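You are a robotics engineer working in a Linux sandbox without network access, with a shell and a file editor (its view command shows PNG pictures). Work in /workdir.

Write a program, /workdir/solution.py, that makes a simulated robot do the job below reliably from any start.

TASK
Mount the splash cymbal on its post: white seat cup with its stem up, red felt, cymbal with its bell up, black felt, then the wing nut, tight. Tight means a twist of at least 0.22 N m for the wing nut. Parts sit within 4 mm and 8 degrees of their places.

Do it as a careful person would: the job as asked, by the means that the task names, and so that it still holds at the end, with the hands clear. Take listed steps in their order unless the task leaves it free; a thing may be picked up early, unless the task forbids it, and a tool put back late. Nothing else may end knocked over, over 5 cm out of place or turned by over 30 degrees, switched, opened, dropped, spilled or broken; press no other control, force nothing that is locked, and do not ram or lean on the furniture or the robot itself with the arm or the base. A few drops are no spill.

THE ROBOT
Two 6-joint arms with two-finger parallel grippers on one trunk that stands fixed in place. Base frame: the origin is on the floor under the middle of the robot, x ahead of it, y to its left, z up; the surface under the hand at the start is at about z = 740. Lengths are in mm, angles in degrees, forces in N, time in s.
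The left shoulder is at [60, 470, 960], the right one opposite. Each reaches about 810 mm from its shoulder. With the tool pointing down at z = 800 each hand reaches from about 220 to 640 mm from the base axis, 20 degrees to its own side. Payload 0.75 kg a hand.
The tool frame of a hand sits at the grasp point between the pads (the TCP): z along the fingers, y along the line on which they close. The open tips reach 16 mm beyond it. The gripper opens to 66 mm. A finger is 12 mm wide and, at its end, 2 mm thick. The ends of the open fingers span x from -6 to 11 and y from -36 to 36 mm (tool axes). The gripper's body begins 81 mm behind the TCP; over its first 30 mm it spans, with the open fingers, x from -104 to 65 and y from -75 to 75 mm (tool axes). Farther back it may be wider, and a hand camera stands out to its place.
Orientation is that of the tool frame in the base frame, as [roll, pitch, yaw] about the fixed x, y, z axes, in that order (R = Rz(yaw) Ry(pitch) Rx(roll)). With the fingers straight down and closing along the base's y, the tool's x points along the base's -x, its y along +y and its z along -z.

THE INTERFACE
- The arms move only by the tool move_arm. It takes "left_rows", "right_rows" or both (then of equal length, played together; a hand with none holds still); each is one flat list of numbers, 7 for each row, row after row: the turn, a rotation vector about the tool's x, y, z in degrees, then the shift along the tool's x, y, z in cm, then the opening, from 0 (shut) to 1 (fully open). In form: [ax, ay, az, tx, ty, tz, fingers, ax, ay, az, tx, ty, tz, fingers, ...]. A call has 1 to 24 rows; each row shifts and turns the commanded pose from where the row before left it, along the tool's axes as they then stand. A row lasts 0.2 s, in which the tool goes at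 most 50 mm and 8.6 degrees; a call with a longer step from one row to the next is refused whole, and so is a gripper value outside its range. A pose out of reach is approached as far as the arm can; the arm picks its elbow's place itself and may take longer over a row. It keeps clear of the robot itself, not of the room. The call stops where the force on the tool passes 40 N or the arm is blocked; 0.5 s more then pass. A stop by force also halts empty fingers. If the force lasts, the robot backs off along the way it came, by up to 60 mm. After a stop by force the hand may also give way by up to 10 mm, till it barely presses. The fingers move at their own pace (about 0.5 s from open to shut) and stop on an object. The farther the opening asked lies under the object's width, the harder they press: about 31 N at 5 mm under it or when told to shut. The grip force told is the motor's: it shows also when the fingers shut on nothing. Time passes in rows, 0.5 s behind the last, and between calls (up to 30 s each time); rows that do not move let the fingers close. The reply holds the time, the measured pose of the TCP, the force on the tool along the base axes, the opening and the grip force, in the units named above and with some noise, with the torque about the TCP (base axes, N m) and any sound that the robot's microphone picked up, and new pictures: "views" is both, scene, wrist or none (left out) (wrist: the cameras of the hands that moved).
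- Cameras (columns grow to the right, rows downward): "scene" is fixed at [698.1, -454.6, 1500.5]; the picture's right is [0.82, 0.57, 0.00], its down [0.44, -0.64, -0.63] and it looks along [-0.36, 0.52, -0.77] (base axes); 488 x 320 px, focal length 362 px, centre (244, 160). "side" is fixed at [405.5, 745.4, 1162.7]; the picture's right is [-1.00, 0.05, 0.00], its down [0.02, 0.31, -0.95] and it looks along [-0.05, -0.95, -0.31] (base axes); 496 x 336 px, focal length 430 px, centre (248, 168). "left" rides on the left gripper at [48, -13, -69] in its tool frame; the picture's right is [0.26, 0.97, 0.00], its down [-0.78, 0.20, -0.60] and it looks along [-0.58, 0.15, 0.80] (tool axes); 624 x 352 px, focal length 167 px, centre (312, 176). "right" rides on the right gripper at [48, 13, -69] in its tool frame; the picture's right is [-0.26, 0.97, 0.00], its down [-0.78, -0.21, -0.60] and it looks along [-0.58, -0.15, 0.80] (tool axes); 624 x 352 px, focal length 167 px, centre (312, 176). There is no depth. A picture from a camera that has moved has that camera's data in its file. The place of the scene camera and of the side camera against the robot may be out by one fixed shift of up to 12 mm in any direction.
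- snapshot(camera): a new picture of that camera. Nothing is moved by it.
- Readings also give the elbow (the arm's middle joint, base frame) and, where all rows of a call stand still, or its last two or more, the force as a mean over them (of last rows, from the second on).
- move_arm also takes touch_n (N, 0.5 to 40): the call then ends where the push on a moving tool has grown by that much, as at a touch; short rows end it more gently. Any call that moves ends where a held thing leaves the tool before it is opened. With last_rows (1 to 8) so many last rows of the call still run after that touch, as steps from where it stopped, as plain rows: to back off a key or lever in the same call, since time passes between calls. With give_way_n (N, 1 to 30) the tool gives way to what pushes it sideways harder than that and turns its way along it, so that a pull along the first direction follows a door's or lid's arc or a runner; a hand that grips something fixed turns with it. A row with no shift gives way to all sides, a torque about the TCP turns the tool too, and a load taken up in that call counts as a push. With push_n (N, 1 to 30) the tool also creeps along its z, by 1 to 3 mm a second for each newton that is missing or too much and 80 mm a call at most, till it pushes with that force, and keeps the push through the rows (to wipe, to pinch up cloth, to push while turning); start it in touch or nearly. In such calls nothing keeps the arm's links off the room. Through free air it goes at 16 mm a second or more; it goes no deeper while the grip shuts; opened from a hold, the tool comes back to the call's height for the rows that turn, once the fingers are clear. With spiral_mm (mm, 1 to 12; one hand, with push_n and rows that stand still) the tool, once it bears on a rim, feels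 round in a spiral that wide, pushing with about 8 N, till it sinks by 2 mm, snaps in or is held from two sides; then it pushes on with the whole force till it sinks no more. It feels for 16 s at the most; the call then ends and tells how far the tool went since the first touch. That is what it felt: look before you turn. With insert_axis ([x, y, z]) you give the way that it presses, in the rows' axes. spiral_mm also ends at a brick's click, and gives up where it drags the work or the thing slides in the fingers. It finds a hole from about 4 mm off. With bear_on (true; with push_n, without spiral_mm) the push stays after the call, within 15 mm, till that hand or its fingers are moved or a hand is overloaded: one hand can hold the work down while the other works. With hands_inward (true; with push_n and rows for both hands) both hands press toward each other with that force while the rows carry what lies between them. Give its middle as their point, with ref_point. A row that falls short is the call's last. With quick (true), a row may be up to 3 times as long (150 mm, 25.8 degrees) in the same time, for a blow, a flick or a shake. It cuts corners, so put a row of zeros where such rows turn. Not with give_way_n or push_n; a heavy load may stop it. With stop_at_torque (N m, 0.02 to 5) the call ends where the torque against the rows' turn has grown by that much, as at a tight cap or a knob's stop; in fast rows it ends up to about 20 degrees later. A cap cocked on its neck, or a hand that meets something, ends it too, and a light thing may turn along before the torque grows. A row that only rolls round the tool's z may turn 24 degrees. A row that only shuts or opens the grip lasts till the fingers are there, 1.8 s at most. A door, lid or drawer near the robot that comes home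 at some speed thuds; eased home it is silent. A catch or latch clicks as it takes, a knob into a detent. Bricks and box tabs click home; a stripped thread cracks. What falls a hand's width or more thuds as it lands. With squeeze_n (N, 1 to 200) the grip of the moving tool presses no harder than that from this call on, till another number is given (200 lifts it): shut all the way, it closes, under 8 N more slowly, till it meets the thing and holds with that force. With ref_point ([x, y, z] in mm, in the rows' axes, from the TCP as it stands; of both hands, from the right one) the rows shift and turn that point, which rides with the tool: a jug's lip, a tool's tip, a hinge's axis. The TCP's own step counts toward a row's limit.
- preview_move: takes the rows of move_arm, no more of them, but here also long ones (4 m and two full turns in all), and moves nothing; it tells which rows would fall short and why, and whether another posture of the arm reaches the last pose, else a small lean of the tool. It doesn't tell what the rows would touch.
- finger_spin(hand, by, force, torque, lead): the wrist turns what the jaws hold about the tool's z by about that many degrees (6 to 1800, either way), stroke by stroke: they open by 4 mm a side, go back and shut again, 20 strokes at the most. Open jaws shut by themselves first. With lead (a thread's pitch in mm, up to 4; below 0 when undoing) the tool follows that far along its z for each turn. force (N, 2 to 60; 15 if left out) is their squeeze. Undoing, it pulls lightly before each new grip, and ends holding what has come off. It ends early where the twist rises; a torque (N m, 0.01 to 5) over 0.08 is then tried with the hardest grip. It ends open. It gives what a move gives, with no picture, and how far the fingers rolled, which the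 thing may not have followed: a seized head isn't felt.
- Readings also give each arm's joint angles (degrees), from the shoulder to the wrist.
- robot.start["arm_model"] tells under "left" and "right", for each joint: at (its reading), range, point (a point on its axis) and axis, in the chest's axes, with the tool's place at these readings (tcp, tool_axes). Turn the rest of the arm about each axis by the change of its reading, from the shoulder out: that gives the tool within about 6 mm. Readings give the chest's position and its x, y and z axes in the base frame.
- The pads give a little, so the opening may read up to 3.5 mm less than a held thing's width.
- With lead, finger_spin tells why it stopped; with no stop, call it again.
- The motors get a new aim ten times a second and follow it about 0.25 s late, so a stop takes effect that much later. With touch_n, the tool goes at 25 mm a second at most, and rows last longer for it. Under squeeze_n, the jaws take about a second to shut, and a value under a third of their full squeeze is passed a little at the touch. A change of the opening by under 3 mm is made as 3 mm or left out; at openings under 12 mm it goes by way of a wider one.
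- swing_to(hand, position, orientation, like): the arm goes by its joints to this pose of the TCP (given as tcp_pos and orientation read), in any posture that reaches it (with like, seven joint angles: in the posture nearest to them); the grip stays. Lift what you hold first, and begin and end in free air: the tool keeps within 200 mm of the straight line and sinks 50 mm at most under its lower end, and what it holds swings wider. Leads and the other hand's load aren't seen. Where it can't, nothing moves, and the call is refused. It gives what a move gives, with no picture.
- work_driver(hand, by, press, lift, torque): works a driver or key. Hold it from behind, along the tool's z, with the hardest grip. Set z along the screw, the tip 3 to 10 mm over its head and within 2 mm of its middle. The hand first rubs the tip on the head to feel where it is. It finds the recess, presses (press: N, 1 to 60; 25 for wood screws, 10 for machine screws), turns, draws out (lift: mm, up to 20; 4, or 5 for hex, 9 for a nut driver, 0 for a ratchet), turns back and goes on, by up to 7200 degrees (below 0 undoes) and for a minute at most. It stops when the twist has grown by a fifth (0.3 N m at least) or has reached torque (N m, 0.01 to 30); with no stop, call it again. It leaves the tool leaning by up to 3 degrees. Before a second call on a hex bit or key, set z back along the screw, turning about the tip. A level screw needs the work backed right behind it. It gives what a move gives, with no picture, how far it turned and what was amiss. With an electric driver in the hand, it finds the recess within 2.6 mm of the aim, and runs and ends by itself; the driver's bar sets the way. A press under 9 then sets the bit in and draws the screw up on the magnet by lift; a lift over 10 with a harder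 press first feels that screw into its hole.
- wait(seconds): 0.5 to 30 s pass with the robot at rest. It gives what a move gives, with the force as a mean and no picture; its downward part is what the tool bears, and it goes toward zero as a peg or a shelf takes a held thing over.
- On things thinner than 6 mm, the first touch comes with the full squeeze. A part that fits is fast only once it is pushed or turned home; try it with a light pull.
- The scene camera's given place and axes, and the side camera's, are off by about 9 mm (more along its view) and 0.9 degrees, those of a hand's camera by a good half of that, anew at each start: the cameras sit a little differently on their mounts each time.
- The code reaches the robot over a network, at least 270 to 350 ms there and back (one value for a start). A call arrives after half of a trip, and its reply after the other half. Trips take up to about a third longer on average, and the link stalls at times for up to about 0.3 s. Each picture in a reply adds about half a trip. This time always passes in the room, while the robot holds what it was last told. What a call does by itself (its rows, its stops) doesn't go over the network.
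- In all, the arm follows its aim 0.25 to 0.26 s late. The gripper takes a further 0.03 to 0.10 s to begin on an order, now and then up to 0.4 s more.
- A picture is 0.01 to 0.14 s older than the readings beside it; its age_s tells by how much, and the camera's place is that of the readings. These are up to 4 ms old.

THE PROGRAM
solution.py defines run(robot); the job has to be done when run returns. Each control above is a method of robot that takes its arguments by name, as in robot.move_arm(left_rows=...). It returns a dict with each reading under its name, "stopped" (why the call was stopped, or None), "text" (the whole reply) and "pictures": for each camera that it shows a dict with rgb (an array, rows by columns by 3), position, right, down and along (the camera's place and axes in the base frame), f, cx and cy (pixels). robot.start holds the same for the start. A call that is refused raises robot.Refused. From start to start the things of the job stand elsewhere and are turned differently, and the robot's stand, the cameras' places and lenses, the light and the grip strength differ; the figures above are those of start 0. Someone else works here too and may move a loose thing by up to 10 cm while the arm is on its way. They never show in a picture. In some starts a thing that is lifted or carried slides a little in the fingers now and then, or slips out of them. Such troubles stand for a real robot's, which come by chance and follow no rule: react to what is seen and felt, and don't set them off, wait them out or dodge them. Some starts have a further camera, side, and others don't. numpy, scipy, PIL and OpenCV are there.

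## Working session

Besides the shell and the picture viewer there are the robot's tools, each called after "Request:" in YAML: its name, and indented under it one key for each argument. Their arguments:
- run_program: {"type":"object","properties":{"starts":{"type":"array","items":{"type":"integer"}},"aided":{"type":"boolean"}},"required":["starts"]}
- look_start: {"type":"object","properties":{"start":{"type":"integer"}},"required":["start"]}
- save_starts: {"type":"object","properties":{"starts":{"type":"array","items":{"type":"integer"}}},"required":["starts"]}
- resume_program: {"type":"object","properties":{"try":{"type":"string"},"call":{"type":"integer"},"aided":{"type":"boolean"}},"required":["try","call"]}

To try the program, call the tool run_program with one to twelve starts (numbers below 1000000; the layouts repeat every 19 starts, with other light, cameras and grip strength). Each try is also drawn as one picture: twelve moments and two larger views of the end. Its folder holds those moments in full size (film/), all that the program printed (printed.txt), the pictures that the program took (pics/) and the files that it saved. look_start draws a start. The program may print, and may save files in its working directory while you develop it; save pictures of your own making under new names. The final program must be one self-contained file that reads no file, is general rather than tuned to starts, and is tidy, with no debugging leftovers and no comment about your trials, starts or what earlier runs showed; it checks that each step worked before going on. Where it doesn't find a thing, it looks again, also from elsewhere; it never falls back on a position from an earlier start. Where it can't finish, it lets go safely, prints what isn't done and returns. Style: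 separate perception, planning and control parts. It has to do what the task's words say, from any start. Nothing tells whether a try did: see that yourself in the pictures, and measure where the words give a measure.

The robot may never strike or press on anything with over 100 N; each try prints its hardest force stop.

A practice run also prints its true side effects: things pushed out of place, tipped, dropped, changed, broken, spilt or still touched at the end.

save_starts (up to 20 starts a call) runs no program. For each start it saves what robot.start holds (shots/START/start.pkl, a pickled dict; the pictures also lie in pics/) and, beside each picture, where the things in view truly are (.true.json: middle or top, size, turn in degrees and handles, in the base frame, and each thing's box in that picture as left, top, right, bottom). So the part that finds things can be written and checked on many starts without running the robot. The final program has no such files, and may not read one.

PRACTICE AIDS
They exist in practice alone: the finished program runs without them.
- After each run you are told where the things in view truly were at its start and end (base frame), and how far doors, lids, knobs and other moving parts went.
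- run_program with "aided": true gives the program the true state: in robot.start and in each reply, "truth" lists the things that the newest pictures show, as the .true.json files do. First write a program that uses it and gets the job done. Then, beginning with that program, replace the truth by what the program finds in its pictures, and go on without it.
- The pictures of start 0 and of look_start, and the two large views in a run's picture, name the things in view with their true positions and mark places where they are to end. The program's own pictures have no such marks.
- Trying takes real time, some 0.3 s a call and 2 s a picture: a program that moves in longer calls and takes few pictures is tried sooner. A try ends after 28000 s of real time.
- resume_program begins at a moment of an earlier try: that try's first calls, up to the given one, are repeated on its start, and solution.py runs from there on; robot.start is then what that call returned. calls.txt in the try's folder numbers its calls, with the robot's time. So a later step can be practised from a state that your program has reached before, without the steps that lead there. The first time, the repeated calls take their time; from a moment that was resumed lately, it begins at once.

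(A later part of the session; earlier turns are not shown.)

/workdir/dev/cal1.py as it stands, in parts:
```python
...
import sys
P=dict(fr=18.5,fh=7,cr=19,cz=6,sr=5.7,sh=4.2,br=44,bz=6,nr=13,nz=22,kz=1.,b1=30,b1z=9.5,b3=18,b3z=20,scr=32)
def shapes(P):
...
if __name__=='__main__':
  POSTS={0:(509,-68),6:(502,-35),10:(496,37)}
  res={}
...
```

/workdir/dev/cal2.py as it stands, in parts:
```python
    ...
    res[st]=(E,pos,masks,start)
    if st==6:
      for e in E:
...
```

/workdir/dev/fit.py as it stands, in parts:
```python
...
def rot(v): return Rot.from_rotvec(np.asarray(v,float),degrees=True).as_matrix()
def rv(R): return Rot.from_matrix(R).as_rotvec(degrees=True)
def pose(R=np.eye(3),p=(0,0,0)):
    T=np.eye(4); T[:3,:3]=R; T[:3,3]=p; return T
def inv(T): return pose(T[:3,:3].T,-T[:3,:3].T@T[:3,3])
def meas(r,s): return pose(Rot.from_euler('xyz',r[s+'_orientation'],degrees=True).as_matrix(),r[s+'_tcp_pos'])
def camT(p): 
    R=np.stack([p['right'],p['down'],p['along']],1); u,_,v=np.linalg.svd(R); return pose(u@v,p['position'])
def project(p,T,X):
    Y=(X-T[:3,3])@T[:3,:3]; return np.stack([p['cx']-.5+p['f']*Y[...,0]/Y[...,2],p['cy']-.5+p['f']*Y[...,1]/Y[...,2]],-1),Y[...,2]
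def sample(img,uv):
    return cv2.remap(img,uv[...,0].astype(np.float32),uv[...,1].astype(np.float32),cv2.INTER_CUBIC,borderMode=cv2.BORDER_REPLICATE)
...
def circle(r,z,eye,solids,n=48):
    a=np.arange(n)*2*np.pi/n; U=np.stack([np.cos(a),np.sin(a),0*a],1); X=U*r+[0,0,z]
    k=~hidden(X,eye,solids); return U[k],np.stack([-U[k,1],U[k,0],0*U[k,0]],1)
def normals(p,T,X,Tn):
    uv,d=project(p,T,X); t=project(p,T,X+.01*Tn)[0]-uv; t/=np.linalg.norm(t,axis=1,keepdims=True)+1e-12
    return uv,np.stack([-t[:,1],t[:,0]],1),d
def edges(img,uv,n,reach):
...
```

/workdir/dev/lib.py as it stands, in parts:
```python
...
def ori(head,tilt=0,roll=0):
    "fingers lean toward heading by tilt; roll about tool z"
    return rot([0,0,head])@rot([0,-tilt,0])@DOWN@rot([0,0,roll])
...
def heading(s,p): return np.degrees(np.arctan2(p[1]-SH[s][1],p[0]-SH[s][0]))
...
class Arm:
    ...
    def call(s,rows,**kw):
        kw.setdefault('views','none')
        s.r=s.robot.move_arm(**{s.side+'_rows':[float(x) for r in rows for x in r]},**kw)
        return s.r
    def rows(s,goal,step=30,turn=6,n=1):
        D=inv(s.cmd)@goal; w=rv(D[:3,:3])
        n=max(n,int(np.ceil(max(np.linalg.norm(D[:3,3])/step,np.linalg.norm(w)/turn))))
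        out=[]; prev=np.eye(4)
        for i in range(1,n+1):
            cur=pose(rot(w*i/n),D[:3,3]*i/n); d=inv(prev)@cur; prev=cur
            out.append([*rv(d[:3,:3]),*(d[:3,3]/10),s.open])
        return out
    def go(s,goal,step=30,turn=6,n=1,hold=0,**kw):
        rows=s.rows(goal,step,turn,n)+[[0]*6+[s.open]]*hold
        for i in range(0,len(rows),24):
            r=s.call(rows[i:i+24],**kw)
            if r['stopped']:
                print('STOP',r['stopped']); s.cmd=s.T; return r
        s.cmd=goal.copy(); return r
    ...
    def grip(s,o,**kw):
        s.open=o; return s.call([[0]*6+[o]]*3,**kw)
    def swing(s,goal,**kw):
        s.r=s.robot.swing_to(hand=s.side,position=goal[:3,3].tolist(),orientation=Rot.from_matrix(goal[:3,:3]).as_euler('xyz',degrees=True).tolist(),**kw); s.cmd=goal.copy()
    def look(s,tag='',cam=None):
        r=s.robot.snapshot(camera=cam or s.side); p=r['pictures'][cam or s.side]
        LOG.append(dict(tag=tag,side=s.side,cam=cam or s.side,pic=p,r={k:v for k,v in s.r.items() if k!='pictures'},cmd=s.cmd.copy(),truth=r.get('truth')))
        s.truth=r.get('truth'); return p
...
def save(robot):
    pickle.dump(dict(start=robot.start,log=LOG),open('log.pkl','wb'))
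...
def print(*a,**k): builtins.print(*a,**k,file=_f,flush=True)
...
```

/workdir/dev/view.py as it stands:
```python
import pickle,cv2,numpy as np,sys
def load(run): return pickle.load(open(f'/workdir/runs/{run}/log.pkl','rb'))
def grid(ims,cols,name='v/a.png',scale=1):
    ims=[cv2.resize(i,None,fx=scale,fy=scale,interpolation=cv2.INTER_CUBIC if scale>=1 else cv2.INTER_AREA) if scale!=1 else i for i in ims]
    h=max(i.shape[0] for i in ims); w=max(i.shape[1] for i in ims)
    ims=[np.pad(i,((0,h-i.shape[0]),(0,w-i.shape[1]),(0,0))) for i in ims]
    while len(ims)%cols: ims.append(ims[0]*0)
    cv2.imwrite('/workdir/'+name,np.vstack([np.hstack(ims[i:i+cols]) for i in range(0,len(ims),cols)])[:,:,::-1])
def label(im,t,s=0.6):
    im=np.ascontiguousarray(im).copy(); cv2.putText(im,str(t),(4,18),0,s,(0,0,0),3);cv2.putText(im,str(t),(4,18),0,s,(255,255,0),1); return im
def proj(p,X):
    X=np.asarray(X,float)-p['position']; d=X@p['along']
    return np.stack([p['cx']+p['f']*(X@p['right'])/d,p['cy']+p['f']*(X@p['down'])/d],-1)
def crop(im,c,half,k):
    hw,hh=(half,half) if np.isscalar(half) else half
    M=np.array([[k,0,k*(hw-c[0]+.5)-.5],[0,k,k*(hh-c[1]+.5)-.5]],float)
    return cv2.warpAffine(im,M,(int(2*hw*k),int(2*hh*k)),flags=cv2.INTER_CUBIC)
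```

```bash
cd /workdir/dev; sed -i 's/POSTS={0:(509,-68),6:(502,-35),10:(496,37)}/POSTS={0:(512,-58),6:(508,-44),10:(497,37)}/; s/P=dict(fr=18.5,fh=7,cr=19,cz=6,sr=5.7,sh=4.2,br=44,bz=6/P=dict(fr=18.7,fh=6.8,cr=20,cz=7.5,sr=5.7,sh=4.,br=45,bz=5/' cal1.py; python3 cal1.py >/dev/null; sed -i 's/if st==6:/if 0:/' cal2.py; python3 cal2.py | sed 's/np.float64//g'; cat > cal3.py <<'E'
from cal1 import *
res=pickle.load(open('/workdir/v/cal2.pkl','rb'))
J=[0,1,3,4,5,6]
def fk(m,q):
    T=np.eye(4); P=[];A=[]
    for j in J:
        a=np.array(m['axis'][j]); a/=np.linalg.norm(a); p=np.array(m['point'][j])+[0,0,960]
        P.append(T[:3,:3]@p+T[:3,3]); A.append(T[:3,:3]@a)
        R=rot(a*(q[j]-m['at'][j])); T=T@pose(R,p-R@p)
    u,_,v=np.linalg.svd(np.array(m['tool_axes']).T)
    return T@pose(u@v,np.array(m['tcp'])+[0,0,960]),np.array(P),np.array(A)
def twist(p,a,c): return np.r_[a,np.cross(a,c-p)*np.pi/180]
def basis(m,e,mode):
    tool,P,A=fk(m,e['r'][e['side']+'_joint angles']); c=e['pic']['position']; B=[];S=[]
    R=tool[:3,:3]
    for i in range(6): B.append(twist(P[i],A[i],c)); S.append(3)
    for i in range(3): B.append(np.r_[0,0,0,R[:,i]]); S.append(4)
    for i in range(3): B.append(np.r_[R[:,i],0,0,0]); S.append(.5)
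    if 'sag' in mode:
        ms=[(0.8,(P[1]+P[2])/2+0*P[2],1),(0.4,P[2]*.7+P[4]*.3,2),(0.4,P[3]*.3+P[4]*.7,3),(.12,P[4]+R[:,2]*40,4),(.7,tool[:3,3]-R[:,2]*105-R[:,0]*8,5)]
        for i in (1,2,3,4):
            tq=sum(np.cross(x-P[i],[0,0,-9.81*w])@A[i] for w,x,k in ms if k>=i)/1000
            B.append(twist(P[i],A[i],c)*tq); S.append(2)
            if 'sign' in mode: B.append(twist(P[i],A[i],c)*np.tanh(tq/.05)); S.append(1)
    if 'gain' in mode:
        q=np.array(e['r'][e['side']+'_joint angles'])[J]
        for i in range(6): B.append(twist(P[i],A[i],c)*(q[i]-np.array(m['at'])[J][i])/100); S.append(3)
    if 'base' in mode:
        for i in range(3): B.append(np.r_[0,0,0,np.eye(3)[i]]); S.append(10)
        for i in range(2): B.append(twist(P[0],np.eye(3)[i],c)); S.append(1)
    return np.array(B).T,np.array(S)
if __name__=='__main__':
 for st,(E,pos,masks,start) in res.items():
  for side in ('right','left'):
    m=start['arm_model'][side]; Es=[e for e in E if e['side']==side and e['med']<.235 and len({x['n'] for x in e['M']})>=3]
    print(st,side,len(Es),'fk err',np.max([np.linalg.norm(fk(m,e['r'][side+'_joint angles'])[0][:3,3]-e['r'][side+'_tcp_pos']) for e in Es]).round(2))
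    for mode in ('','sag','sag base','sag sign base gain'):
        Bs=[];ys=[];Ws=[]
        for e in Es:
            T0=camT(e['pic']); B,S=basis(m,e,mode); y=np.r_[rv(e['T'][:3,:3]@T0[:3,:3].T),e['T'][:3,3]-T0[:3,3]]
            C=np.linalg.inv(e['H'])*4+np.diag([.05]*3+[.3]*3)**2
            Bs.append(B);ys.append(y);Ws.append(np.linalg.inv(C))
        w=np.ones(len(Es))
        for it in range(8):
            x=np.linalg.solve(sum(k*B.T@W@B for k,B,W in zip(w,Bs,Ws))+np.diag(1/S**2),sum(k*B.T@W@y for k,B,W,y in zip(w,Bs,Ws,ys)))
            r=np.array([y-B@x for B,y in zip(Bs,ys)]); chi=np.array([a@W@a for a,W in zip(r,Ws)]); w=1/(1+chi/30)
        print('  ',mode.ljust(18),'chi',np.median(chi).round(1),'mad',np.median(abs(r),0)*1.48, 'x',x if len(x)<22 else '')
E
python3 cal3.py
```

```text
0 {'fr': (18.76), 'fh': (6.85), 'cr': (19.97), 'cz': (7.34), 'sh': (4.01), 'br': (41.93), 'bz': (4.51), 'kz': (0.6)} med 0.12351664832047779
{'red cymbal felt': array([ 0.67, -0.15]), 'black cymbal felt': array([-0.54, -0.37]), 'seat cup': array([-0.31,  0.06]), 'splash cymbal': array([0.18, 0.46]), 'post': array([-1.93,  7.96])} [510.07 -50.04 740.  ]
6 {'fr': (18.75), 'fh': (6.85), 'cr': (20.12), 'cz': (7.63), 'sh': (3.6), 'br': (41.88), 'bz': (4.73), 'kz': (1.41)} med 0.13925884105301795
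{'red cymbal felt': array([ 0.61, -0.72]), 'black cymbal felt': array([-0.46,  0.29]), 'seat cup': array([ 0.07, -0.31]), 'splash cymbal': array([-0.21,  0.74]), 'post': array([ 2.62, -6.28])} [510.62 -50.28 740.  ]
10 {'fr': (18.55), 'fh': (6.59), 'cr': (20.14), 'cz': (7.58), 'sh': (3.28), 'br': (47.09), 'bz': (5.23), 'kz': (0.47)} med 0.16429167904154002
{'red cymbal felt': array([-0.  , -0.41]), 'black cymbal felt': array([-0.01, -0.56]), 'seat cup': array([0.33, 0.14]), 'splash cymbal': array([-0.32,  0.84]), 'post': array([ 0.49, -1.09])} [497.49  35.91 740.  ]
0 right 19 fk err 0.75
                      chi 2.5 mad [0.08 0.13 0.03 0.78 0.32 0.21] x [ 0.04  0.34 -0.59 -0.34  0.9  -2.42  3.6  -3.93 -4.68 -0.78  0.18  0.01]
   sag                chi 1.1 mad [0.04 0.11 0.02 0.45 0.2  0.26] x [ 0.05  0.66  0.09 -0.34  0.96 -2.41  3.93 -4.22 -5.9  -0.82  0.17  0.01 -0.01 -0.22 -0.44 -0.2 ]
   sag base           chi 1.0 mad [0.05 0.07 0.03 0.34 0.32 0.26] x [ 0.08  0.29  0.08 -0.26  0.82 -2.38  4.17 -4.41 -4.51 -0.87  0.11  0.01 -0.01 -0.14 -0.28 -0.05  0.94  0.19  1.86 -0.22  0.06]
   sag sign base gain chi 0.6 mad [0.05 0.07 0.03 0.35 0.18 0.19] x 
0 left 17 fk err 0.97
                      chi 2.3 mad [0.1  0.13 0.03 0.39 0.32 0.67] x [ 0.26 -0.06  0.23 -1.14 -0.32  2.2  -2.22  3.64  7.02  0.14 -0.05 -0.12]
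   sag                chi 2.2 mad [0.09 0.13 0.03 0.58 0.35 0.52] x [ 0.26 -0.32  0.68 -1.14 -0.36  2.2  -2.19  3.62  7.31  0.13 -0.04 -0.11  0.03 -0.11 -0.09  0.18]
   sag base           chi 1.6 mad [0.07 0.12 0.02 0.35 0.17 0.54] x [ 0.22  0.21  0.55 -1.08 -0.3   2.18 -2.54  3.61  6.45  0.14  0.04 -0.1   0.01 -0.15 -0.22  0.18 -0.82  0.37 -0.98 -0.08 -0.22]
   sag sign base gain chi 1.0 mad [0.05 0.06 0.03 0.21 0.22 0.6 ] x 
6 right 19 fk err 0.94
                      chi 9.2 mad [0.17 0.2  0.09 1.45 0.79 1.16] x [ 0.46 -0.53  0.66 -0.31 -1.53 -2.3   6.5   3.22 -7.32 -0.23  0.04 -0.06]
   sag                chi 7.0 mad [0.14 0.2  0.1  1.08 1.02 0.81] x [ 0.47 -1.47  1.57 -0.34 -1.69 -2.26  6.05  3.53 -5.76 -0.18  0.15 -0.06  0.08 -0.16 -0.01  0.43]
   sag base           chi 1.5 mad [0.07 0.13 0.05 0.69 0.52 0.31] x [-0.04 -0.52  0.98 -0.45 -1.66 -2.66  6.03  2.62 -5.62 -0.37  0.02 -0.08  0.01 -0.25 -0.13  0.15 -7.56  0.72  3.93 -0.42  0.52]
   sag sign base gain chi 1.3 mad [0.08 0.11 0.05 0.75 0.47 0.26] x 
6 left 19 fk err 0.74
                      chi 4.6 mad [0.25 0.42 0.07 1.59 0.83 0.67] x [-0.11 -0.5   0.26  0.5   0.07 -0.29 -0.82  1.82 -5.82 -0.58 -0.09 -1.87]
   sag                chi 3.6 mad [0.23 0.37 0.06 1.62 0.74 0.78] x [-0.11 -0.7   0.99  0.49  0.07 -0.29 -0.91  1.81 -5.46 -0.58 -0.1  -1.86  0.02 -0.19  0.33  0.26]
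   sag base           chi 2.2 mad [0.16 0.31 0.07 1.56 0.9  0.61] x [-0.03 -0.19  0.45  0.32  0.07 -0.08 -0.7   1.69 -5.65 -0.65 -0.13 -1.73 -0.   -0.18 -0.    0.39 -0.51  1.95  1.64 -0.14  0.43]
   sag sign base gain chi 1.9 mad [0.13 0.19 0.07 1.11 0.58 0.57] x 
10 right 18 fk err 0.93
                      chi 4.6 mad [0.2  0.39 0.08 1.82 1.08 1.4 ] x [ 0.92 -0.04  0.08 -1.93 -0.69  0.21  4.23  4.33 -2.9   0.35  0.04 -0.02]
   sag                chi 4.6 mad [0.18 0.38 0.08 1.92 1.1  1.44] x [ 0.93 -0.3   0.46 -1.94 -0.75  0.23  4.19  4.37 -2.68  0.36  0.08 -0.02  0.03 -0.08 -0.17  0.16]
   sag base           chi 2.3 mad [0.12 0.38 0.06 1.47 0.53 1.1 ] x [ 0.68  0.08  0.24 -1.87 -0.82  0.03  4.53  3.41 -2.09  0.15 -0.05 -0.02 -0.01 -0.08 -0.18  0.04 -3.02  0.94  3.44 -0.4   0.1 ]
   sag sign base gain chi 2.0 mad [0.11 0.41 0.05 1.56 0.46 1.08] x 
10 left 16 fk err 0.7
                      chi 25.1 mad [0.23 0.5  0.1  1.68 1.44 1.78] x [ 0.63 -0.75  1.21  0.16 -2.21  0.01  3.95 -7.52  0.4  -0.11 -0.85 -1.79]
   sag                chi 15.8 mad [0.33 0.38 0.08 1.87 1.51 0.71] x [ 0.64 -2.56  1.49  0.11 -2.36 -0.34  2.75 -8.93  3.26 -0.28 -0.85 -2.13  0.13  0.16  1.69 -0.73]
   sag base           chi 1.9 mad [0.14 0.22 0.03 1.24 0.43 0.62] x [ 0.12  0.18 -0.11  0.19 -2.08 -0.42  1.36 -8.81  0.85 -0.35 -0.49 -1.69  0.01 -0.04  0.3  -0.08 -9.51  2.38  0.09 -0.05 -0.13]
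   sag sign base gain chi 1.9 mad [0.16 0.21 0.04 1.03 0.47 0.52] x 
```

```bash
cd /workdir/dev; sed -i 's/POSTS={0:(512,-58),6:(508,-44),10:(497,37)}/POSTS={0:(510,-50),6:(510,-50),10:(510,50)}/; s/br=45,bz=5/br=42,bz=5/' cal1.py; python3 cal1.py >/dev/null;  python3 cal2.py | sed 's/np.float64//g' | cut -c1-250; python3 cal3.py | grep -E 'fk|sag base' | cut -c1-230; cd ..; cat > dev/e3.py <<'E'
def run(robot):
  try:
    for side,sg in (('right',-1),('left',1)):
        a=Arm(robot,side)
        a.go(pose(ori(0),[330,380*sg,1080]))
    for side,sg in (('right',-1),('left',1)):
        a=Arm(robot,side); a.cmd=pose(ori(0),[330,380*sg,1080])
        y=-250 if sg<0 else -80
        a.go(pose(ori(0),[400,y,1000])); a.go(pose(ori(heading(side,[400,y]),0,180 if 0 else 0),[380,y,950]))
        a.go(pose(ori(heading(side,[400,y]),0 if sg<0 else 25),[370,y,800]))
        for o in (1,.8,.6,.4,.2,0):
            a.grip(o); a.call([[0]*6+[o]]*3); a.look(o)
        a.grip(1)
        a.go(pose(ori(0),[400,y,1000])); a.go(pose(ori(0),[330,380*sg,1080]))
  finally: save(robot)
E
cat dev/lib.py dev/e3.py > solution.py
```

```text
0 {'fr': (18.77), 'fh': (6.88), 'cr': (19.97), 'cz': (7.32), 'sh': (4.01), 'br': (41.92), 'bz': (4.57), 'kz': (0.65)} med 0.12377261304357032
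{'red cymbal felt': array([ 0.68, -0.18]), 'black cymbal felt': array([-0.53, -0.35]), 'seat cup': array([-0.31,  0.09]), 'splash cymbal': array([0.16, 0.44]), 'post': array([ 0.06, -0.04])} [510.06 -50.04 740.  ]
6 {'fr': (18.75), 'fh': (6.84), 'cr': (20.12), 'cz': (7.64), 'sh': (3.6), 'br': (41.89), 'bz': (4.72), 'kz': (1.44)} med 0.140194667254431
{'red cymbal felt': array([ 0.61, -0.73]), 'black cymbal felt': array([-0.46,  0.31]), 'seat cup': array([ 0.07, -0.31]), 'splash cymbal': array([-0.22,  0.73]), 'post': array([ 0.62, -0.27])} [510.62 -50.27 740.  ]
10 {'fr': (18.53), 'fh': (6.59), 'cr': (20.11), 'cz': (7.42), 'sh': (3.34), 'br': (41.78), 'bz': (4.04), 'kz': (-0.38)} med 0.1309169013451281
{'red cymbal felt': array([ 0.05, -0.5 ]), 'black cymbal felt': array([-0.  , -0.57]), 'seat cup': array([0.29, 0.05]), 'splash cymbal': array([-0.35,  1.02]), 'post': array([-0.18,  0.25])} [509.82  50.25 740.  ]
0 right 20 fk err 0.75
   sag base           chi 1.0 mad [0.04 0.08 0.03 0.34 0.37 0.26] x [ 0.08  0.36  0.03 -0.25  0.82 -2.37  4.15 -4.35 -4.42 -0.85  0.11  0.01 -0.01 -0.13 -0.24 -0.04  0.95  0.14  1.91 -0.17  0.01]
0 left 17 fk err 0.97
   sag base           chi 1.2 mad [0.05 0.07 0.02 0.36 0.17 0.46] x [ 0.23  0.2   0.53 -1.07 -0.28  2.19 -2.55  3.6   6.3   0.14  0.04 -0.1   0.   -0.15 -0.28  0.15 -0.72  0.42 -1.38 -0.04 -0.23]
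6 right 20 fk err 0.94
   sag base           chi 1.3 mad [0.07 0.1  0.05 0.66 0.57 0.4 ] x [-0.03 -0.63  1.08 -0.44 -1.7  -2.65  6.08  2.65 -5.3  -0.37  0.02 -0.08  0.01 -0.26 -0.12  0.18 -7.29  0.76  4.31 -0.45  0.53]
6 left 19 fk err 0.74
   sag base           chi 2.3 mad [0.15 0.26 0.06 1.04 0.79 0.65] x [-0.03 -0.21  0.46  0.32  0.09 -0.07 -0.64  1.7  -5.76 -0.65 -0.14 -1.73  0.   -0.19 -0.04  0.38 -0.46  1.98  1.54 -0.13  0.45]
10 right 19 fk err 0.93
   sag base           chi 1.4 mad [0.08 0.13 0.04 0.52 0.47 0.68] x [ 0.73 -0.07  0.32 -1.88 -0.81  0.04  4.27  3.43 -2.42  0.18  0.01 -0.02 -0.   -0.08 -0.24  0.03 -2.41  1.09  2.63 -0.44  0.09]
10 left 19 fk err 0.7
   sag base           chi 1.4 mad [0.06 0.13 0.05 0.51 0.35 0.42] x [  0.05   0.15  -0.03   0.19  -2.15  -0.27   1.54  -8.76   1.01  -0.38  -0.51  -1.5    0.01  -0.06   0.18   0.1  -10.03   2.17  -0.02  -0.14  -0.03]
```

Request:
run_program:
  starts: [5]

```text
start 5: the program ran to its end; ended at 80 s after 50 calls; force stops 0; side effects: none; picture: runs/005_start5/film.png
truly, at the start (base frame, mm): seat cup middle [457.0, 167.0, 756.0], turned -30.0 degrees; red cymbal felt middle [537.0, -55.0, 746.0], turned -101.0 degrees; splash cymbal middle [501.0, 327.0, 794.0], turned -87.0 degrees; black cymbal felt middle [447.0, 44.0, 746.0], turned 51.0 degrees; wing nut middle [560.0, 163.0, 750.0], turned -52.0 degrees; cymbal rest middle [501.0, 327.0, 775.0], turned -87.0 degrees
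truly, at the end (base frame, mm): seat cup middle [457.0, 167.0, 756.0], turned -30.0 degrees; red cymbal felt middle [537.0, -55.0, 746.0], turned -101.0 degrees; splash cymbal middle [501.0, 327.0, 794.0], turned -87.0 degrees; black cymbal felt middle [447.0, 44.0, 746.0], turned 51.0 degrees; wing nut middle [560.0, 163.0, 750.0], turned -52.0 degrees; brass base plate middle [500.0, -315.0, 761.0], turned -90.0 degrees; white spacer middle [480.0, -455.0, 747.0], turned -90.0 degrees; cymbal rest middle [501.0, 327.0, 775.0], turned -87.0 degrees; pickup cover middle [605.0, -315.0, 748.0], turned -93.0 degrees
```

```bash
cd /workdir/dev; python3 -c "
from view import *
L=load('005_start5')['log']
ims=[]
for e in [L[0],L[3],L[6],L[9]]:
    im=(255*(e['pic']['rgb']/255.)**.5).astype(np.uint8)
    im=crop(im,(312,190),(110,70),4)
    for x in range(210,420,10): cv2.line(im,((x-202)*4+2,0),((x-202)*4+2,6 if x%50 else 16),(255,255,0))
    for y in range(120,260,10): cv2.line(im,(0,(y-120)*4+2),(6 if y%50 else 16,(y-120)*4+2),(255,255,0))
    ims.append(label(im,'   '+e['side']+str(e['r'][e['side']+'_opening'])))
grid(ims,2)
"
```

```text
(no output)
```

View /workdir/v/a.png

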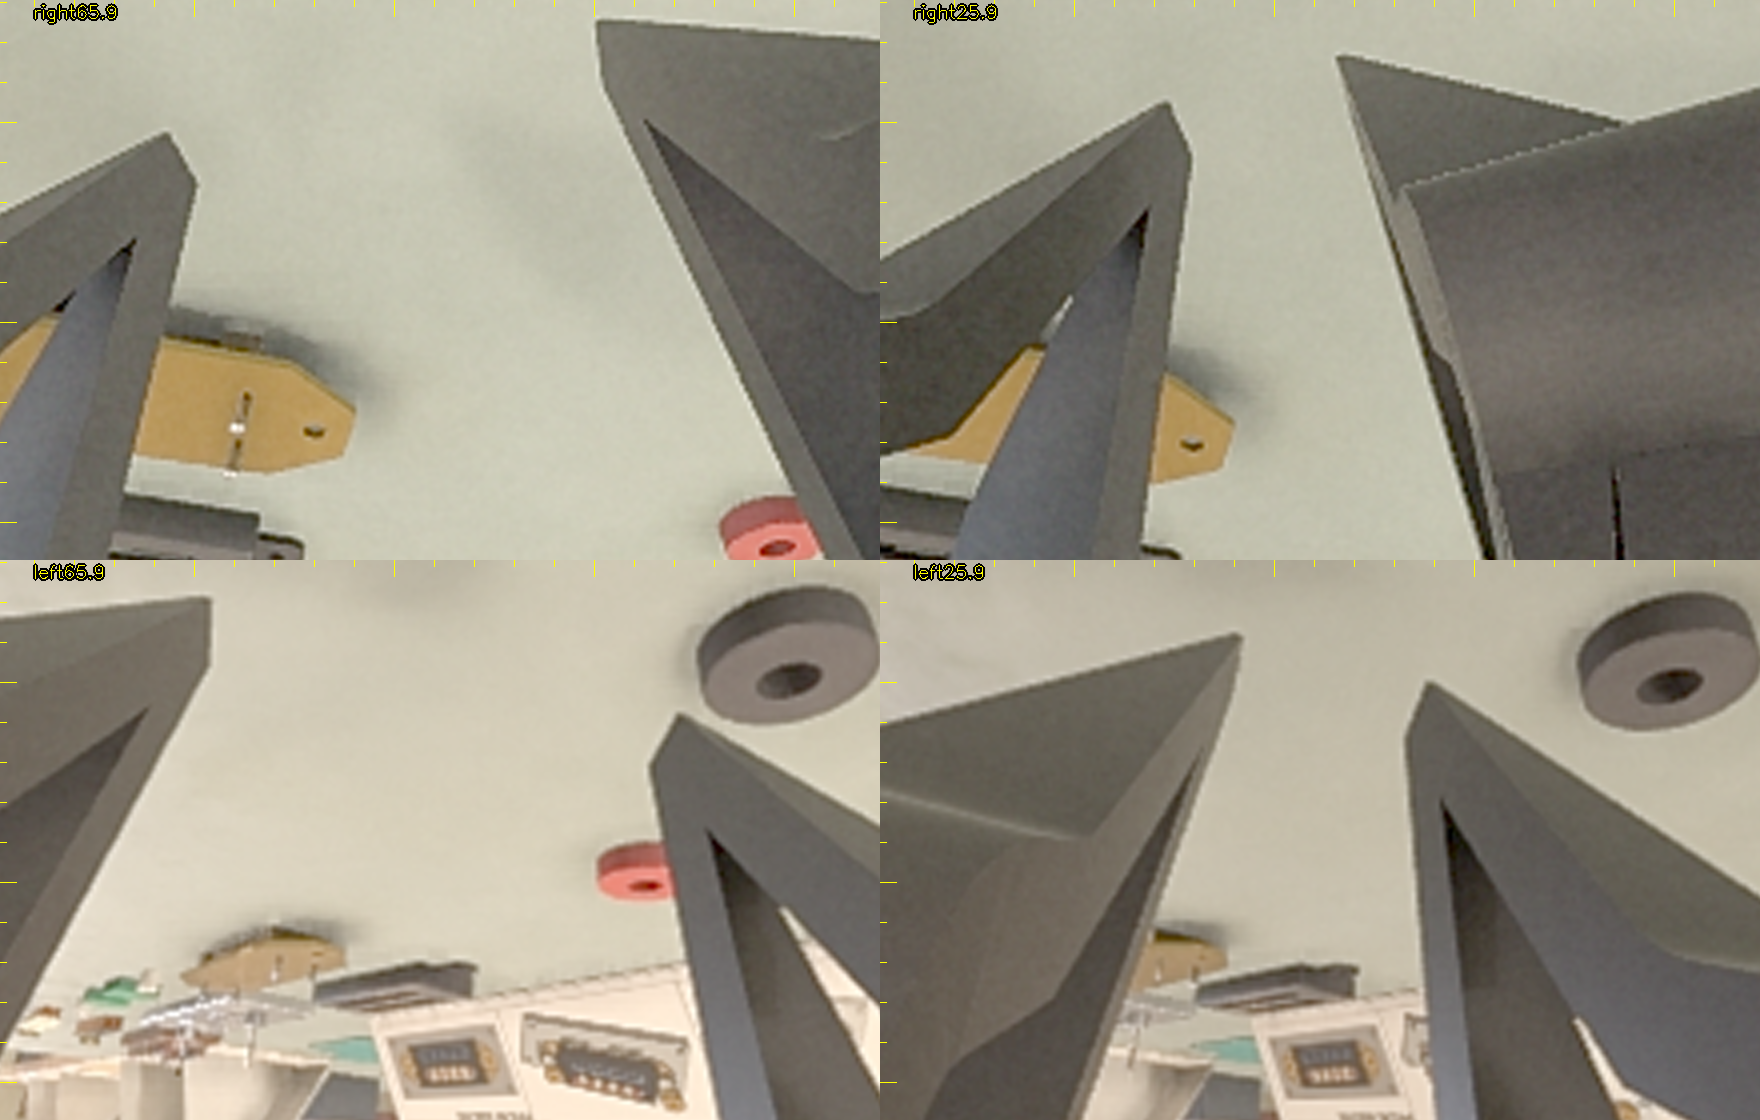

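```bash
cd /workdir/dev; cat > fing.py <<'E'
from fit import *
from view import load,grid,label,crop
items=[]
for s in range(19):
    d=pickle.load(open(f'/workdir/shots/{s}/start.pkl','rb'))
    for side in ('left','right'): items.append(((s,side),d['pictures'][side],d[side+'_opening'],meas(d,side)))
for e in load('005_start5')['log']:
    if e['tag']>0.1: items+=[((5,e['side']),e['pic'],e['r'][e['side']+'_opening'],meas(e['r'],e['side']))]*3
NOM={}
for side in ('left','right'):
    Ts=[inv(t)@camT(p) for k,p,o,t in items if k[1]==side]
    NOM[side]=pose(Rot.from_matrix([T[:3,:3] for T in Ts]).mean().as_matrix(),np.mean([T[:3,3] for T in Ts],0))
    print(side,NOM[side][:3,3],np.std([T[:3,3] for T in Ts],0),rv(NOM[side][:3,:3]))
def segs(g):
    A=np.array([g[0],g[1],g[2]]); B=np.array([g[3],g[4],g[5]]); C=np.array([g[6],g[7],-30]); A2=np.array([g[0],g[8],g[2]]); D=np.array([g[9],g[10],-8])
    return [(A,B,np.linspace(.2,.8,6)),(B,C,np.linspace(.08,1,20)),(A2,D,np.linspace(.08,1,20))]
def model(g,o):
    X=[];Tn=[]
    for sg in (-1,1):
        for a,b,t in segs(g):
            X.append((a+(b-a)*t[:,None]+[0,o/2,0])*[1,sg,1]); Tn.append(np.tile((b-a)*[1,sg,1]*sg*(1 if b[2]>-8.1 or b[2]<-20 else 1),(len(t),1)))
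    return np.vstack(X),np.vstack(Tn)
def mv(T,x): return pose(rot(x[:3])@T[:3,:3],T[:3,3]+x[3:])
g=np.array([5,0,16,-5,0,16,-10,0,2,7,12.])
keys=sorted({i[0] for i in items}); xs={k:np.zeros(6) for k in keys}
# initial shape from hand-read corners
p=items[-1][1]
obs=[('right',65.9,-1,0,(243.4,152.9)),('right',65.9,-1,1,(250.9,165.4)),('right',65.9,1,0,(350.9,124.6)),('right',65.9,1,1,(352.4,140.9)),('right',25.9,-1,0,(273.4,144.9)),('right',25.9,-1,1,(279.6,159.1)),('right',25.9,1,0,(315.9,133.6))]
s=least_squares(lambda y:np.concatenate([project(p,mv(NOM['right'],np.r_[0,0,0,0,y[6],0]),(y[3*k:3*k+3]+[0,o/2,0])*[1,sg,1])[0]-q for _,o,sg,k,q in obs]),np.r_[g[:6],0]); print(s.x,s.fun)
def dark(p): return cv2.GaussianBlur(np.clip(p['rgb'][:,:,1].astype(np.float32),30,90),(0,0),1)
# coarse: 3-D shift search
for k in keys:
    _,p,o,_t=[i for i in items if i[0]==k][0]; D=dark(p); X,Tn=model(g,o); best=None
    S=np.stack(np.meshgrid(*[np.arange(-10,10.1,1)]*3),-1).reshape(-1,3)
    uv,n,_=normals(p,NOM[k[1]],X,Tn); n=n*np.tile(np.r_[[-1]*26,[1]*20],2)[:,None]
    uv=project(p,NOM[k[1]],X[None]-S[:,None])[0]
    sc=(sample(D,uv+2*n)-sample(D,uv-2*n)).mean(1)
    i=np.argmax(abs(sc)); xs[k][3:]=S[i]
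for reach in (6,4,3,2,1.5,1.5):
    Ms=[]
    for k,p,o,_t in items:
        X,Tn=model(g,o); uv,n,_=normals(p,mv(NOM[k[1]],xs[k]),X,Tn); off,st=edges(np.minimum(p['rgb'].astype(np.float32),255),uv,n,reach); Ms.append((uv+off[:,None]*n,n,st>25))
    def f(x):
        g=x[:11]; out=[]
        for (k,p,o,_t),(q,n,ok) in zip(items,Ms):
            j=11+6*keys.index(k); out.append(((project(p,mv(NOM[k[1]],x[j:j+6]),model(g,o)[0])[0]-q)*n).sum(1)*ok)
        return np.concatenate(out)
    x=np.r_[g,np.concatenate([xs[k] for k in keys])]; Pw=np.r_[[1e-4]*11,np.tile([1/.4**2]*3+[1/3**2]*3,len(keys))]*.3**2*4; x0=np.r_[g,np.zeros(6*len(keys))]
    for it in range(3):
        r=f(x); J=np.zeros((len(r),len(x))); N=len(Ms[0][0])
        for i in range(11): y=x.copy(); y[i]+=1e-3; J[:,i]=(f(y)-r)*1e3
        for c in range(6):
            y=x.copy(); y[11+c::6]+=1e-3; d=(f(y)-r)*1e3
            for i,itx in enumerate(items): J[i*N:(i+1)*N,11+6*keys.index(itx[0])+c]=d[i*N:(i+1)*N]
        w=1/(1+(r/(reach/4))**2); x-=np.linalg.solve(J.T@(J*w[:,None])+np.diag(Pw),J.T@(w*r)+Pw*(x-x0))
    g=x[:11]; xs={k:x[11+6*i:17+6*i] for i,k in enumerate(keys)}
    print(g,np.median(abs(r)))
A=np.array(list(xs.values())); print(A.mean(0),A.std(0),abs(A).max(0))
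for k in keys:
    if k[0] in (0,6,10): print(k,xs[k])
ims=[]
for k,p,o,_t in items[:38:5]:
    im=crop((255*(p['rgb']/255.)**.5).astype(np.uint8),(312,190),(110,80),2)
    for u in project(p,mv(NOM[k[1]],xs[k]),model(g,o)[0])[0]: cv2.circle(im,(int(round((u[0]-202+.5)*2-.5)),int(round((u[1]-110+.5)*2-.5))),1,(255,0,0))
    ims.append(im)
grid(ims,4)
E
time python3 fing.py
```

```text
left [ 47.59 -12.36 -69.11] [0.34 0.49 0.19] [-31.17 -23.95  72.43]
right [ 47.51  12.31 -69.06] [0.68 0.5  0.81] [-25.68 -33.39 100.76]
[10.    0.27 22.28  0.12  0.02 21.92  8.13] [-0.22 -0.74 -0.09 -0.06  0.    0.62  0.19  0.53 -0.1  -0.27  0.02 -0.53  0.18  0.33]
[  7.59   0.13  16.37  -1.06  -0.31  15.42 -14.63   3.07   2.39  12.25  13.36] 0.1250092001644325
[  8.05   0.07  16.2   -1.62  -0.06  16.03 -18.06   4.5    1.96  13.02  12.35] 0.09017424585711226
[  8.05   0.07  16.09  -1.66  -0.02  16.01 -18.19   4.56   1.95  12.98  12.36] 0.08559500239755001
[  8.03   0.09  16.1   -1.66  -0.02  15.98 -18.15   4.55   1.95  12.97  12.35] 0.0832274366855473
[  8.03   0.1   16.09  -1.64  -0.02  15.96 -18.13   4.54   1.96  12.97  12.34] 0.0816814399923402
[  8.03   0.1   16.09  -1.65  -0.02  15.97 -18.13   4.54   1.95  12.97  12.35] 0.08185195814795931
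[-0.04  0.   -0.    0.    0.44  0.  ] [0.31 0.21 0.34 4.08 3.22 5.25] [ 0.79  0.5   0.71  9.87  8.12 10.97]
(0, 'left') [ 0.09  0.05 -0.23 -3.1   2.92  6.78]
(0, 'right') [-0.58  0.06  0.61  4.11 -2.8  -4.24]
(6, 'left') [-0.55 -0.27 -0.08 -0.25  2.88 -7.28]
(6, 'right') [-0.25  0.09  0.65  5.38  4.25 -5.7 ]
(10, 'left') [-0.08 -0.19 -0.14  1.31 -7.4   0.12]
(10, 'right') [ 0.16  0.06  0.17  4.06  4.12 -2.35]
real	0m5.478s
user	0m7.546s
sys	0m0.350s
```

View /workdir/v/a.png

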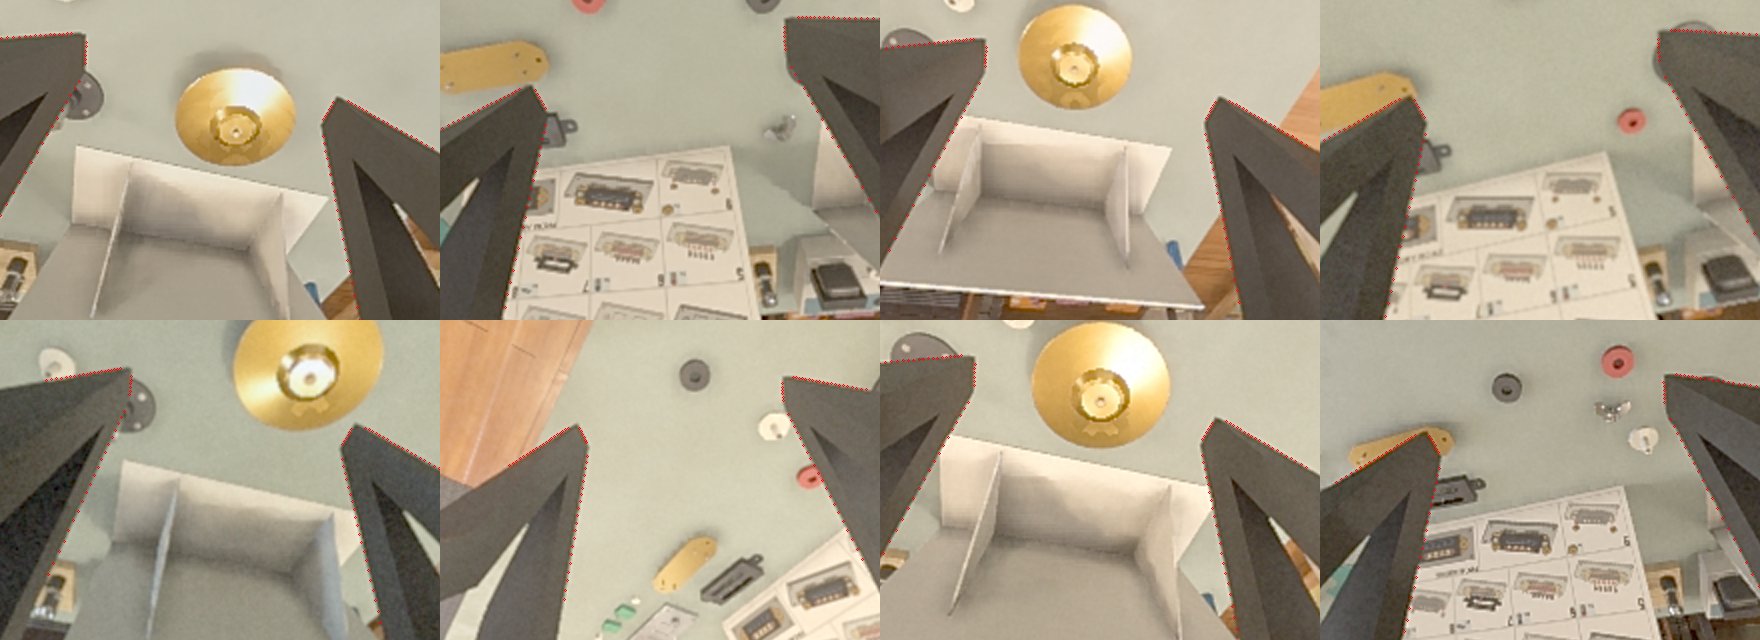

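```bash
mkdir -p /workdir/src; cd /workdir; cat > src/a_geometry.py <<'E'
"""Mount a splash cymbal on its post: seat cup, red felt, cymbal, black felt, wing nut.

Parts of this file, in order: geometry, perception, planning, control, the job.
Lengths are in mm and angles in degrees; a pose is a 4 x 4 matrix.
"""
from dataclasses import dataclass
from itertools import product

import cv2
import numpy as np
from scipy.spatial.transform import Rotation

# ======================================================================================
# Geometry
# ======================================================================================

X, Y, Z = np.eye(3)
SIDES = ("left", "right")
TABLE = 740.0
FULL_OPENING = 66.0


def norm(v):
    return np.linalg.norm(v, axis=-1)


def unit(v):
    v = np.asarray(v, float)
    return v / (norm(v)[..., None] + 1e-12)


def wrap(angle, period=360.0):
    return (angle + period / 2) % period - period / 2


def rot(vector):
    return cv2.Rodrigues(np.radians(np.asarray(vector, float)))[0]


def rotvec(R):
    return Rotation.from_matrix(R).as_rotvec(degrees=True)


def pose(R=np.eye(3), p=(0, 0, 0)):
    T = np.eye(4)
    T[:3, :3], T[:3, 3] = R, p
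    return T


def shift(p):
    return pose(p=p)


def inv(T):
    return pose(T[:3, :3].T, -T[:3, :3].T @ T[:3, 3])


def apply(T, points):
    return np.asarray(points, float) @ T[:3, :3].T + T[:3, 3]


def turn_about(point, vector):
    R = rot(vector)
    return pose(R, point - R @ point)


def nudge(T, step):
    """T turned about its own origin by step[:3] and shifted by step[3:], in the outer axes."""
    return pose(rot(step[:3]) @ T[:3, :3], T[:3, 3] + step[3:])


def gap(T, goal):
    """The step that nudges T to goal."""
    return np.r_[rotvec(goal[:3, :3] @ T[:3, :3].T), goal[:3, 3] - T[:3, 3]]


def heading_of(v):
    return np.degrees(np.arctan2(v[1], v[0]))


def direction(heading):
    return rot(Z * heading) @ X


def angle_between(a, b):
    return np.degrees(np.arccos(np.clip(unit(a) @ unit(b), -1, 1)))


def hand_axes(heading, tilt=0.0, roll=0.0):
    """Fingers down, then raised by tilt toward heading, then rolled about themselves."""
    return rot(Z * heading) @ rot(-Y * tilt) @ np.diag([-1.0, 1.0, -1.0]) @ rot(Z * roll)


class Kinematics:
    """One arm: waist, shoulder, elbow and a spherical wrist, as the robot's model gives them."""

    JOINTS = [0, 1, 3, 4, 5, 6]

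    def __init__(self, model, chest):
        pick = lambda key: np.array(model[key], float)[self.JOINTS]
        self.at, self.range = pick("at"), pick("range")
        self.points, self.axes = pick("point") + chest, unit(pick("axis"))
        R = Rotation.from_matrix(np.transpose(model["tool_axes"])).as_matrix()
        self.tool = pose(R, np.add(model["tcp"], chest))
        self.shoulder, elbow, wrist = self.points[[1, 2, 4]]
        self.upper, self.fore = norm(elbow - self.shoulder), norm(wrist - elbow)
        self.wrist_in_tool = apply(inv(self.tool), wrist)
        pitch = np.cross(Z, wrist - self.shoulder)
        self.signs = np.sign((self.axes * [Z, pitch, pitch, wrist - elbow, pitch, R[:, 2]]).sum(1))
        self.zero = self.at - self.signs * self._angles(self.tool, np.sign(self.at[4]))

    def chain(self, q):
        """The tool's pose, and a point and the direction of each joint's axis."""
        T, points, axes = np.eye(4), [], []
        for point, axis, turn in zip(self.points, self.axes, q - self.at):
            points.append(apply(T, point))
            axes.append(T[:3, :3] @ axis)
            T = T @ turn_about(point, axis * turn)
        return T @ self.tool, np.array(points), np.array(axes)

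    def forward(self, q):
        return self.chain(q)[0]

    def jacobian(self, q):
        """The tool's step (as in nudge) for one degree of each joint."""
        T, points, axes = self.chain(q)
        return np.vstack([axes.T, np.radians(np.cross(axes, T[:3, 3] - points)).T])

    def slack(self, T):
        """How much farther the wrist could go from the shoulder."""
        return self.upper + self.fore - norm(apply(T, self.wrist_in_tool) - self.shoulder)

    def _angles(self, T, bend):
        w = apply(T, self.wrist_in_tool) - self.shoulder
        a, b, d = self.upper, self.fore, min(norm(w), self.upper + self.fore)
        rise = np.arctan2(w[2], norm(w[:2]))
        upper = np.degrees(rise + np.arccos(np.clip((a * a + d * d - b * b) / (2 * a * d), -1, 1)))
        fore = np.degrees(rise - np.arccos(np.clip((b * b + d * d - a * a) / (2 * b * d), -1, 1)))
        M = (rot(Z * heading_of(w)) @ rot(-Y * fore)).T @ np.c_[T[:3, 2], T[:3, 1], -T[:3, 0]]
        roll = np.arctan2(bend * M[1, 0], -bend * M[2, 0])
        pitch = bend * np.arccos(np.clip(M[0, 0], -1, 1))
        spin = np.arctan2(bend * M[0, 1], bend * M[0, 2])
        return np.r_[heading_of(w), -upper, upper - fore, np.degrees([roll, pitch, spin])]

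    def inverse(self, T, near):
        """The joint angles for T that lie nearest to near; they may exceed the joints' range."""
        options = [near + wrap(self.zero + self.signs * self._angles(T, bend) - near) for bend in (1, -1)]
        return min(options, key=lambda q: abs(q - near).sum())

    def postures(self, T):
        return [wrap(self.zero + self.signs * self._angles(T, bend)) for bend in (1, -1)]

    def leeway(self, q):
        """How far the joints are from their ends."""
        return min((q - self.range[:, 0]).min(), (self.range[:, 1] - q).min())
E
cat > dev/fr.py <<'E'
exec(open('/workdir/src/a_geometry.py').read())
from view import load
from fit import meas
np.set_printoptions(precision=2,suppress=True,linewidth=220)
for run in ('003_start0','003_start6'):
  D=load(run)
  for side in SIDES:
    K=Kinematics(D['start']['arm_model'][side],np.array([0,0,960.])); print(run,side,K.zero,K.signs,K.upper,K.fore,K.wrist_in_tool)
    prev=None; rows=[]
    for e in D['log']:
        if e['side']!=side: continue
        q=np.array(e['r'][side+'_joint angles'])[K.JOINTS]; qc=K.inverse(e['cmd'],q)
        F=np.r_[np.array(e['r'][side+'_ft_torque']),np.array(e['r'].get(side+'_mean force',[0,0,0]))]
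        Jm=K.jacobian(q); Jm[3:]*=180/np.pi/1000; tau=-Jm.T@F
        if prev is not None:
            rows.append(np.r_[qc-q,np.sign(qc-prev),tau])
            if side=='right' and run[-1]=='0' and len(rows)<12: print(qc-q,np.round(qc-prev),tau)
        prev=qc
    A=np.array(rows)
    print(' lag',np.array([np.polyfit(A[:,6+j],A[:,j],1) for j in range(6)]).T.ravel(),' tau/deg',np.array([np.polyfit(A[:,j],A[:,12+j],1)[0] for j in range(6)]))
E
cd dev; python3 fr.py
```

```text
003_start0 left [ 0.   78.76 11.25  0.03  0.01 -0.04] [-1.  1.  1. -1.  1. -1.] 305.8336475929357 299.93257575661903 [  -0.06   -0.   -199.72]
 lag [ 0.12  0.96  0.35  0.15  0.08  0.28  0.08 -0.47  0.02 -0.37 -0.24  0.14]  tau/deg [ 0.81 -0.23  1.37 -0.01 -1.04  0.02]
003_start0 right [-0.   78.78 11.21  0.04  0.04 -0.04] [1. 1. 1. 1. 1. 1.] 305.84008893537805 300.00644993066396 [  -0.02    0.02 -199.71]
[ 0.02  0.09  0.68 -0.97 -1.12  0.59] [  0.  34. -15. -19. -44.  -5.] [ 0.32 -0.57 -1.7  -0.13 -1.32 -0.04]
[ 0.12 -2.02  1.13 -0.5  -0.83  0.81] [ -1. -19.  24.  13.  -0.  30.] [-0.28  0.15  1.64  0.01  1.09  0.03]
[-0.11 -1.62  0.47 -0.43 -0.64  0.12] [-13.  -3.   8.  17.  -9. -50.] [ 0.16  0.11  1.6  -0.02  0.96  0.04]
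[ 0.17  0.34 -0.03 -0.1  -0.19  0.19] [ 25.  16. -23. -26.   8.  54.] [ 0.22 -0.56 -1.69 -0.11 -1.08 -0.01]
[-0.32 -2.04  0.02 -0.   -0.28 -0.21] [-17.  -7.   3.  15.   5. -49.] [-0.09 -1.24 -0.94  0.02 -0.17 -0.  ]
[-0.32 -1.34  0.06 -0.18  0.28 -0.09] [ -9. -22.  36.  26. -23. -78.] [ 0.09 -0.11  1.35 -0.11  0.72  0.01]
[-0.2  -1.28  0.03 -0.58  0.02  0.26] [-1. -1.  4. -8. -6. -8.] [ 0.15 -0.18  1.26 -0.14  0.7  -0.05]
[ 0.12  0.26 -0.29 -0.43  0.    0.44] [ 16.  40. -64. -33.  33. 143.] [ 0.43 -1.03 -2.03 -0.   -1.49  0.05]
[-0.1  -2.    0.4  -0.31 -0.09 -0.05] [-13. -18.  24.  10.   3. -85.] [-0.19  0.01  1.38  0.02  1.19  0.02]
[ 0.25  0.73 -0.96 -0.35  0.19  0.17] [ 5.  7. -6.  0.  3. 22.] [ 0.11 -0.76 -1.89  0.01 -1.17  0.03]
[ 0.28  0.41 -0.23  0.16 -0.58 -0.03] [ 14.   7. -10.  14. -14. -50.] [-0.33 -0.69 -1.88  0.05 -1.43  0.04]
 lag [ 0.15  0.93  0.44  0.16  0.27  0.22  0.   -0.54 -0.03 -0.28 -0.16  0.17]  tau/deg [ 0.25 -0.14  1.83  0.05 -0.6  -0.02]
003_start6 left [ 0.   78.77 11.23  0.03  0.02 -0.05] [-1.  1.  1. -1.  1. -1.] 305.8093687250278 300.0620935739801 [  -0.08    0.01 -199.72]
 lag [ 0.07  1.04  0.39  0.21  0.08  0.27  0.1  -0.4   0.14 -0.23 -0.2   0.09]  tau/deg [ 0.31 -0.15  1.17 -0.03 -0.92  0.01]
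003_start6 right [ 0.01 78.78 11.22  0.04  0.03 -0.04] [1. 1. 1. 1. 1. 1.] 305.89393586666614 299.972282052859 [  -0.08   -0.04 -199.81]
 lag [ 0.13  0.89  0.19  0.11  0.13  0.2   0.04 -0.66  0.06 -0.22 -0.12  0.26]  tau/deg [ 0.33 -0.07  1.74  0.12  0.25  0.04]
```

```bash
cd /workdir; cat > dev/e4.py <<'E'
def run(robot):
    side='right'; a=Arm(robot,side); K=Kinematics(robot.start['arm_model'][side],np.array([0,0,960.]))
    l=Arm(robot,'left'); l.go(pose(ori(0),[330,380,1080]))
    def qm(): return K.inverse(a.T,np.array(a.r[side+'_joint angles'])[K.JOINTS])
    def goq(qs,**kw):
        rows=[]
        for q in qs:
            T=K.forward(q); d=inv(a.cmd)@T; a.cmd=T; rows.append([*rv(d[:3,:3]),*(d[:3,3]/10),1])
        a.call(rows,**kw)
    p=np.array([480,-110,900.]); G=pose(ori(heading(side,p),20),p)
    a.swing(G); q0=K.inverse(G,qm()); print('q0',q0)
    for i in range(4): a.r=robot.wait(seconds=2*i+.5); print('wait',qm()-q0,a.F)
    for j in range(6):
        out=[]
        for v in (1,2,3,2.7,2.4,2,1.5,1,.5,0,-.5,-1,-.7,-.4,0):
            q=q0.copy(); q[j]+=v*(1 if j in (1,2) else .5); goq([q,q]); out.append((qm()-q0)[j])
        print('joint',j,np.array(out),'end',qm()-q0)
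    for name,amp,n in (('d2',np.array([.4,1.8,1.,.5,.4,.5]),2),('d3',np.array([.4,1.8,1.,.5,.4,.5]),3),('d1',np.array([.6,3,1.6,.6,.6,.6]),1)):
      for s in (1,-1):
        goq([q0+s*3*k/3 for k in (1,2,3)]); goq([q0,q0,q0]); e0=qm()-q0
        m=22//n; goq([q0+amp*(-1)**i*(1-.7*i/m) for i in range(m) for _ in range(n)]+[q0,q0]); print(name,s,e0,'->',qm()-q0,a.T[:3,3]-p,a.F)
    for s in (1,-1):
        goq([q0+s*3*k/3 for k in (1,2,3)]); goq([q0,q0,q0]); qc=q0.copy()
        for i in range(6):
            e=q0-qm(); print('loop',s,-e,a.T[:3,3]-p); qc+=e; goq([qc,qc,qc])
        for i in range(3): a.r=robot.wait(seconds=3); print('   wait',qm()-q0,a.T[:3,3]-p)
E
cat src/a_geometry.py dev/lib.py dev/e4.py > solution.py
```

```text
(no output)
```

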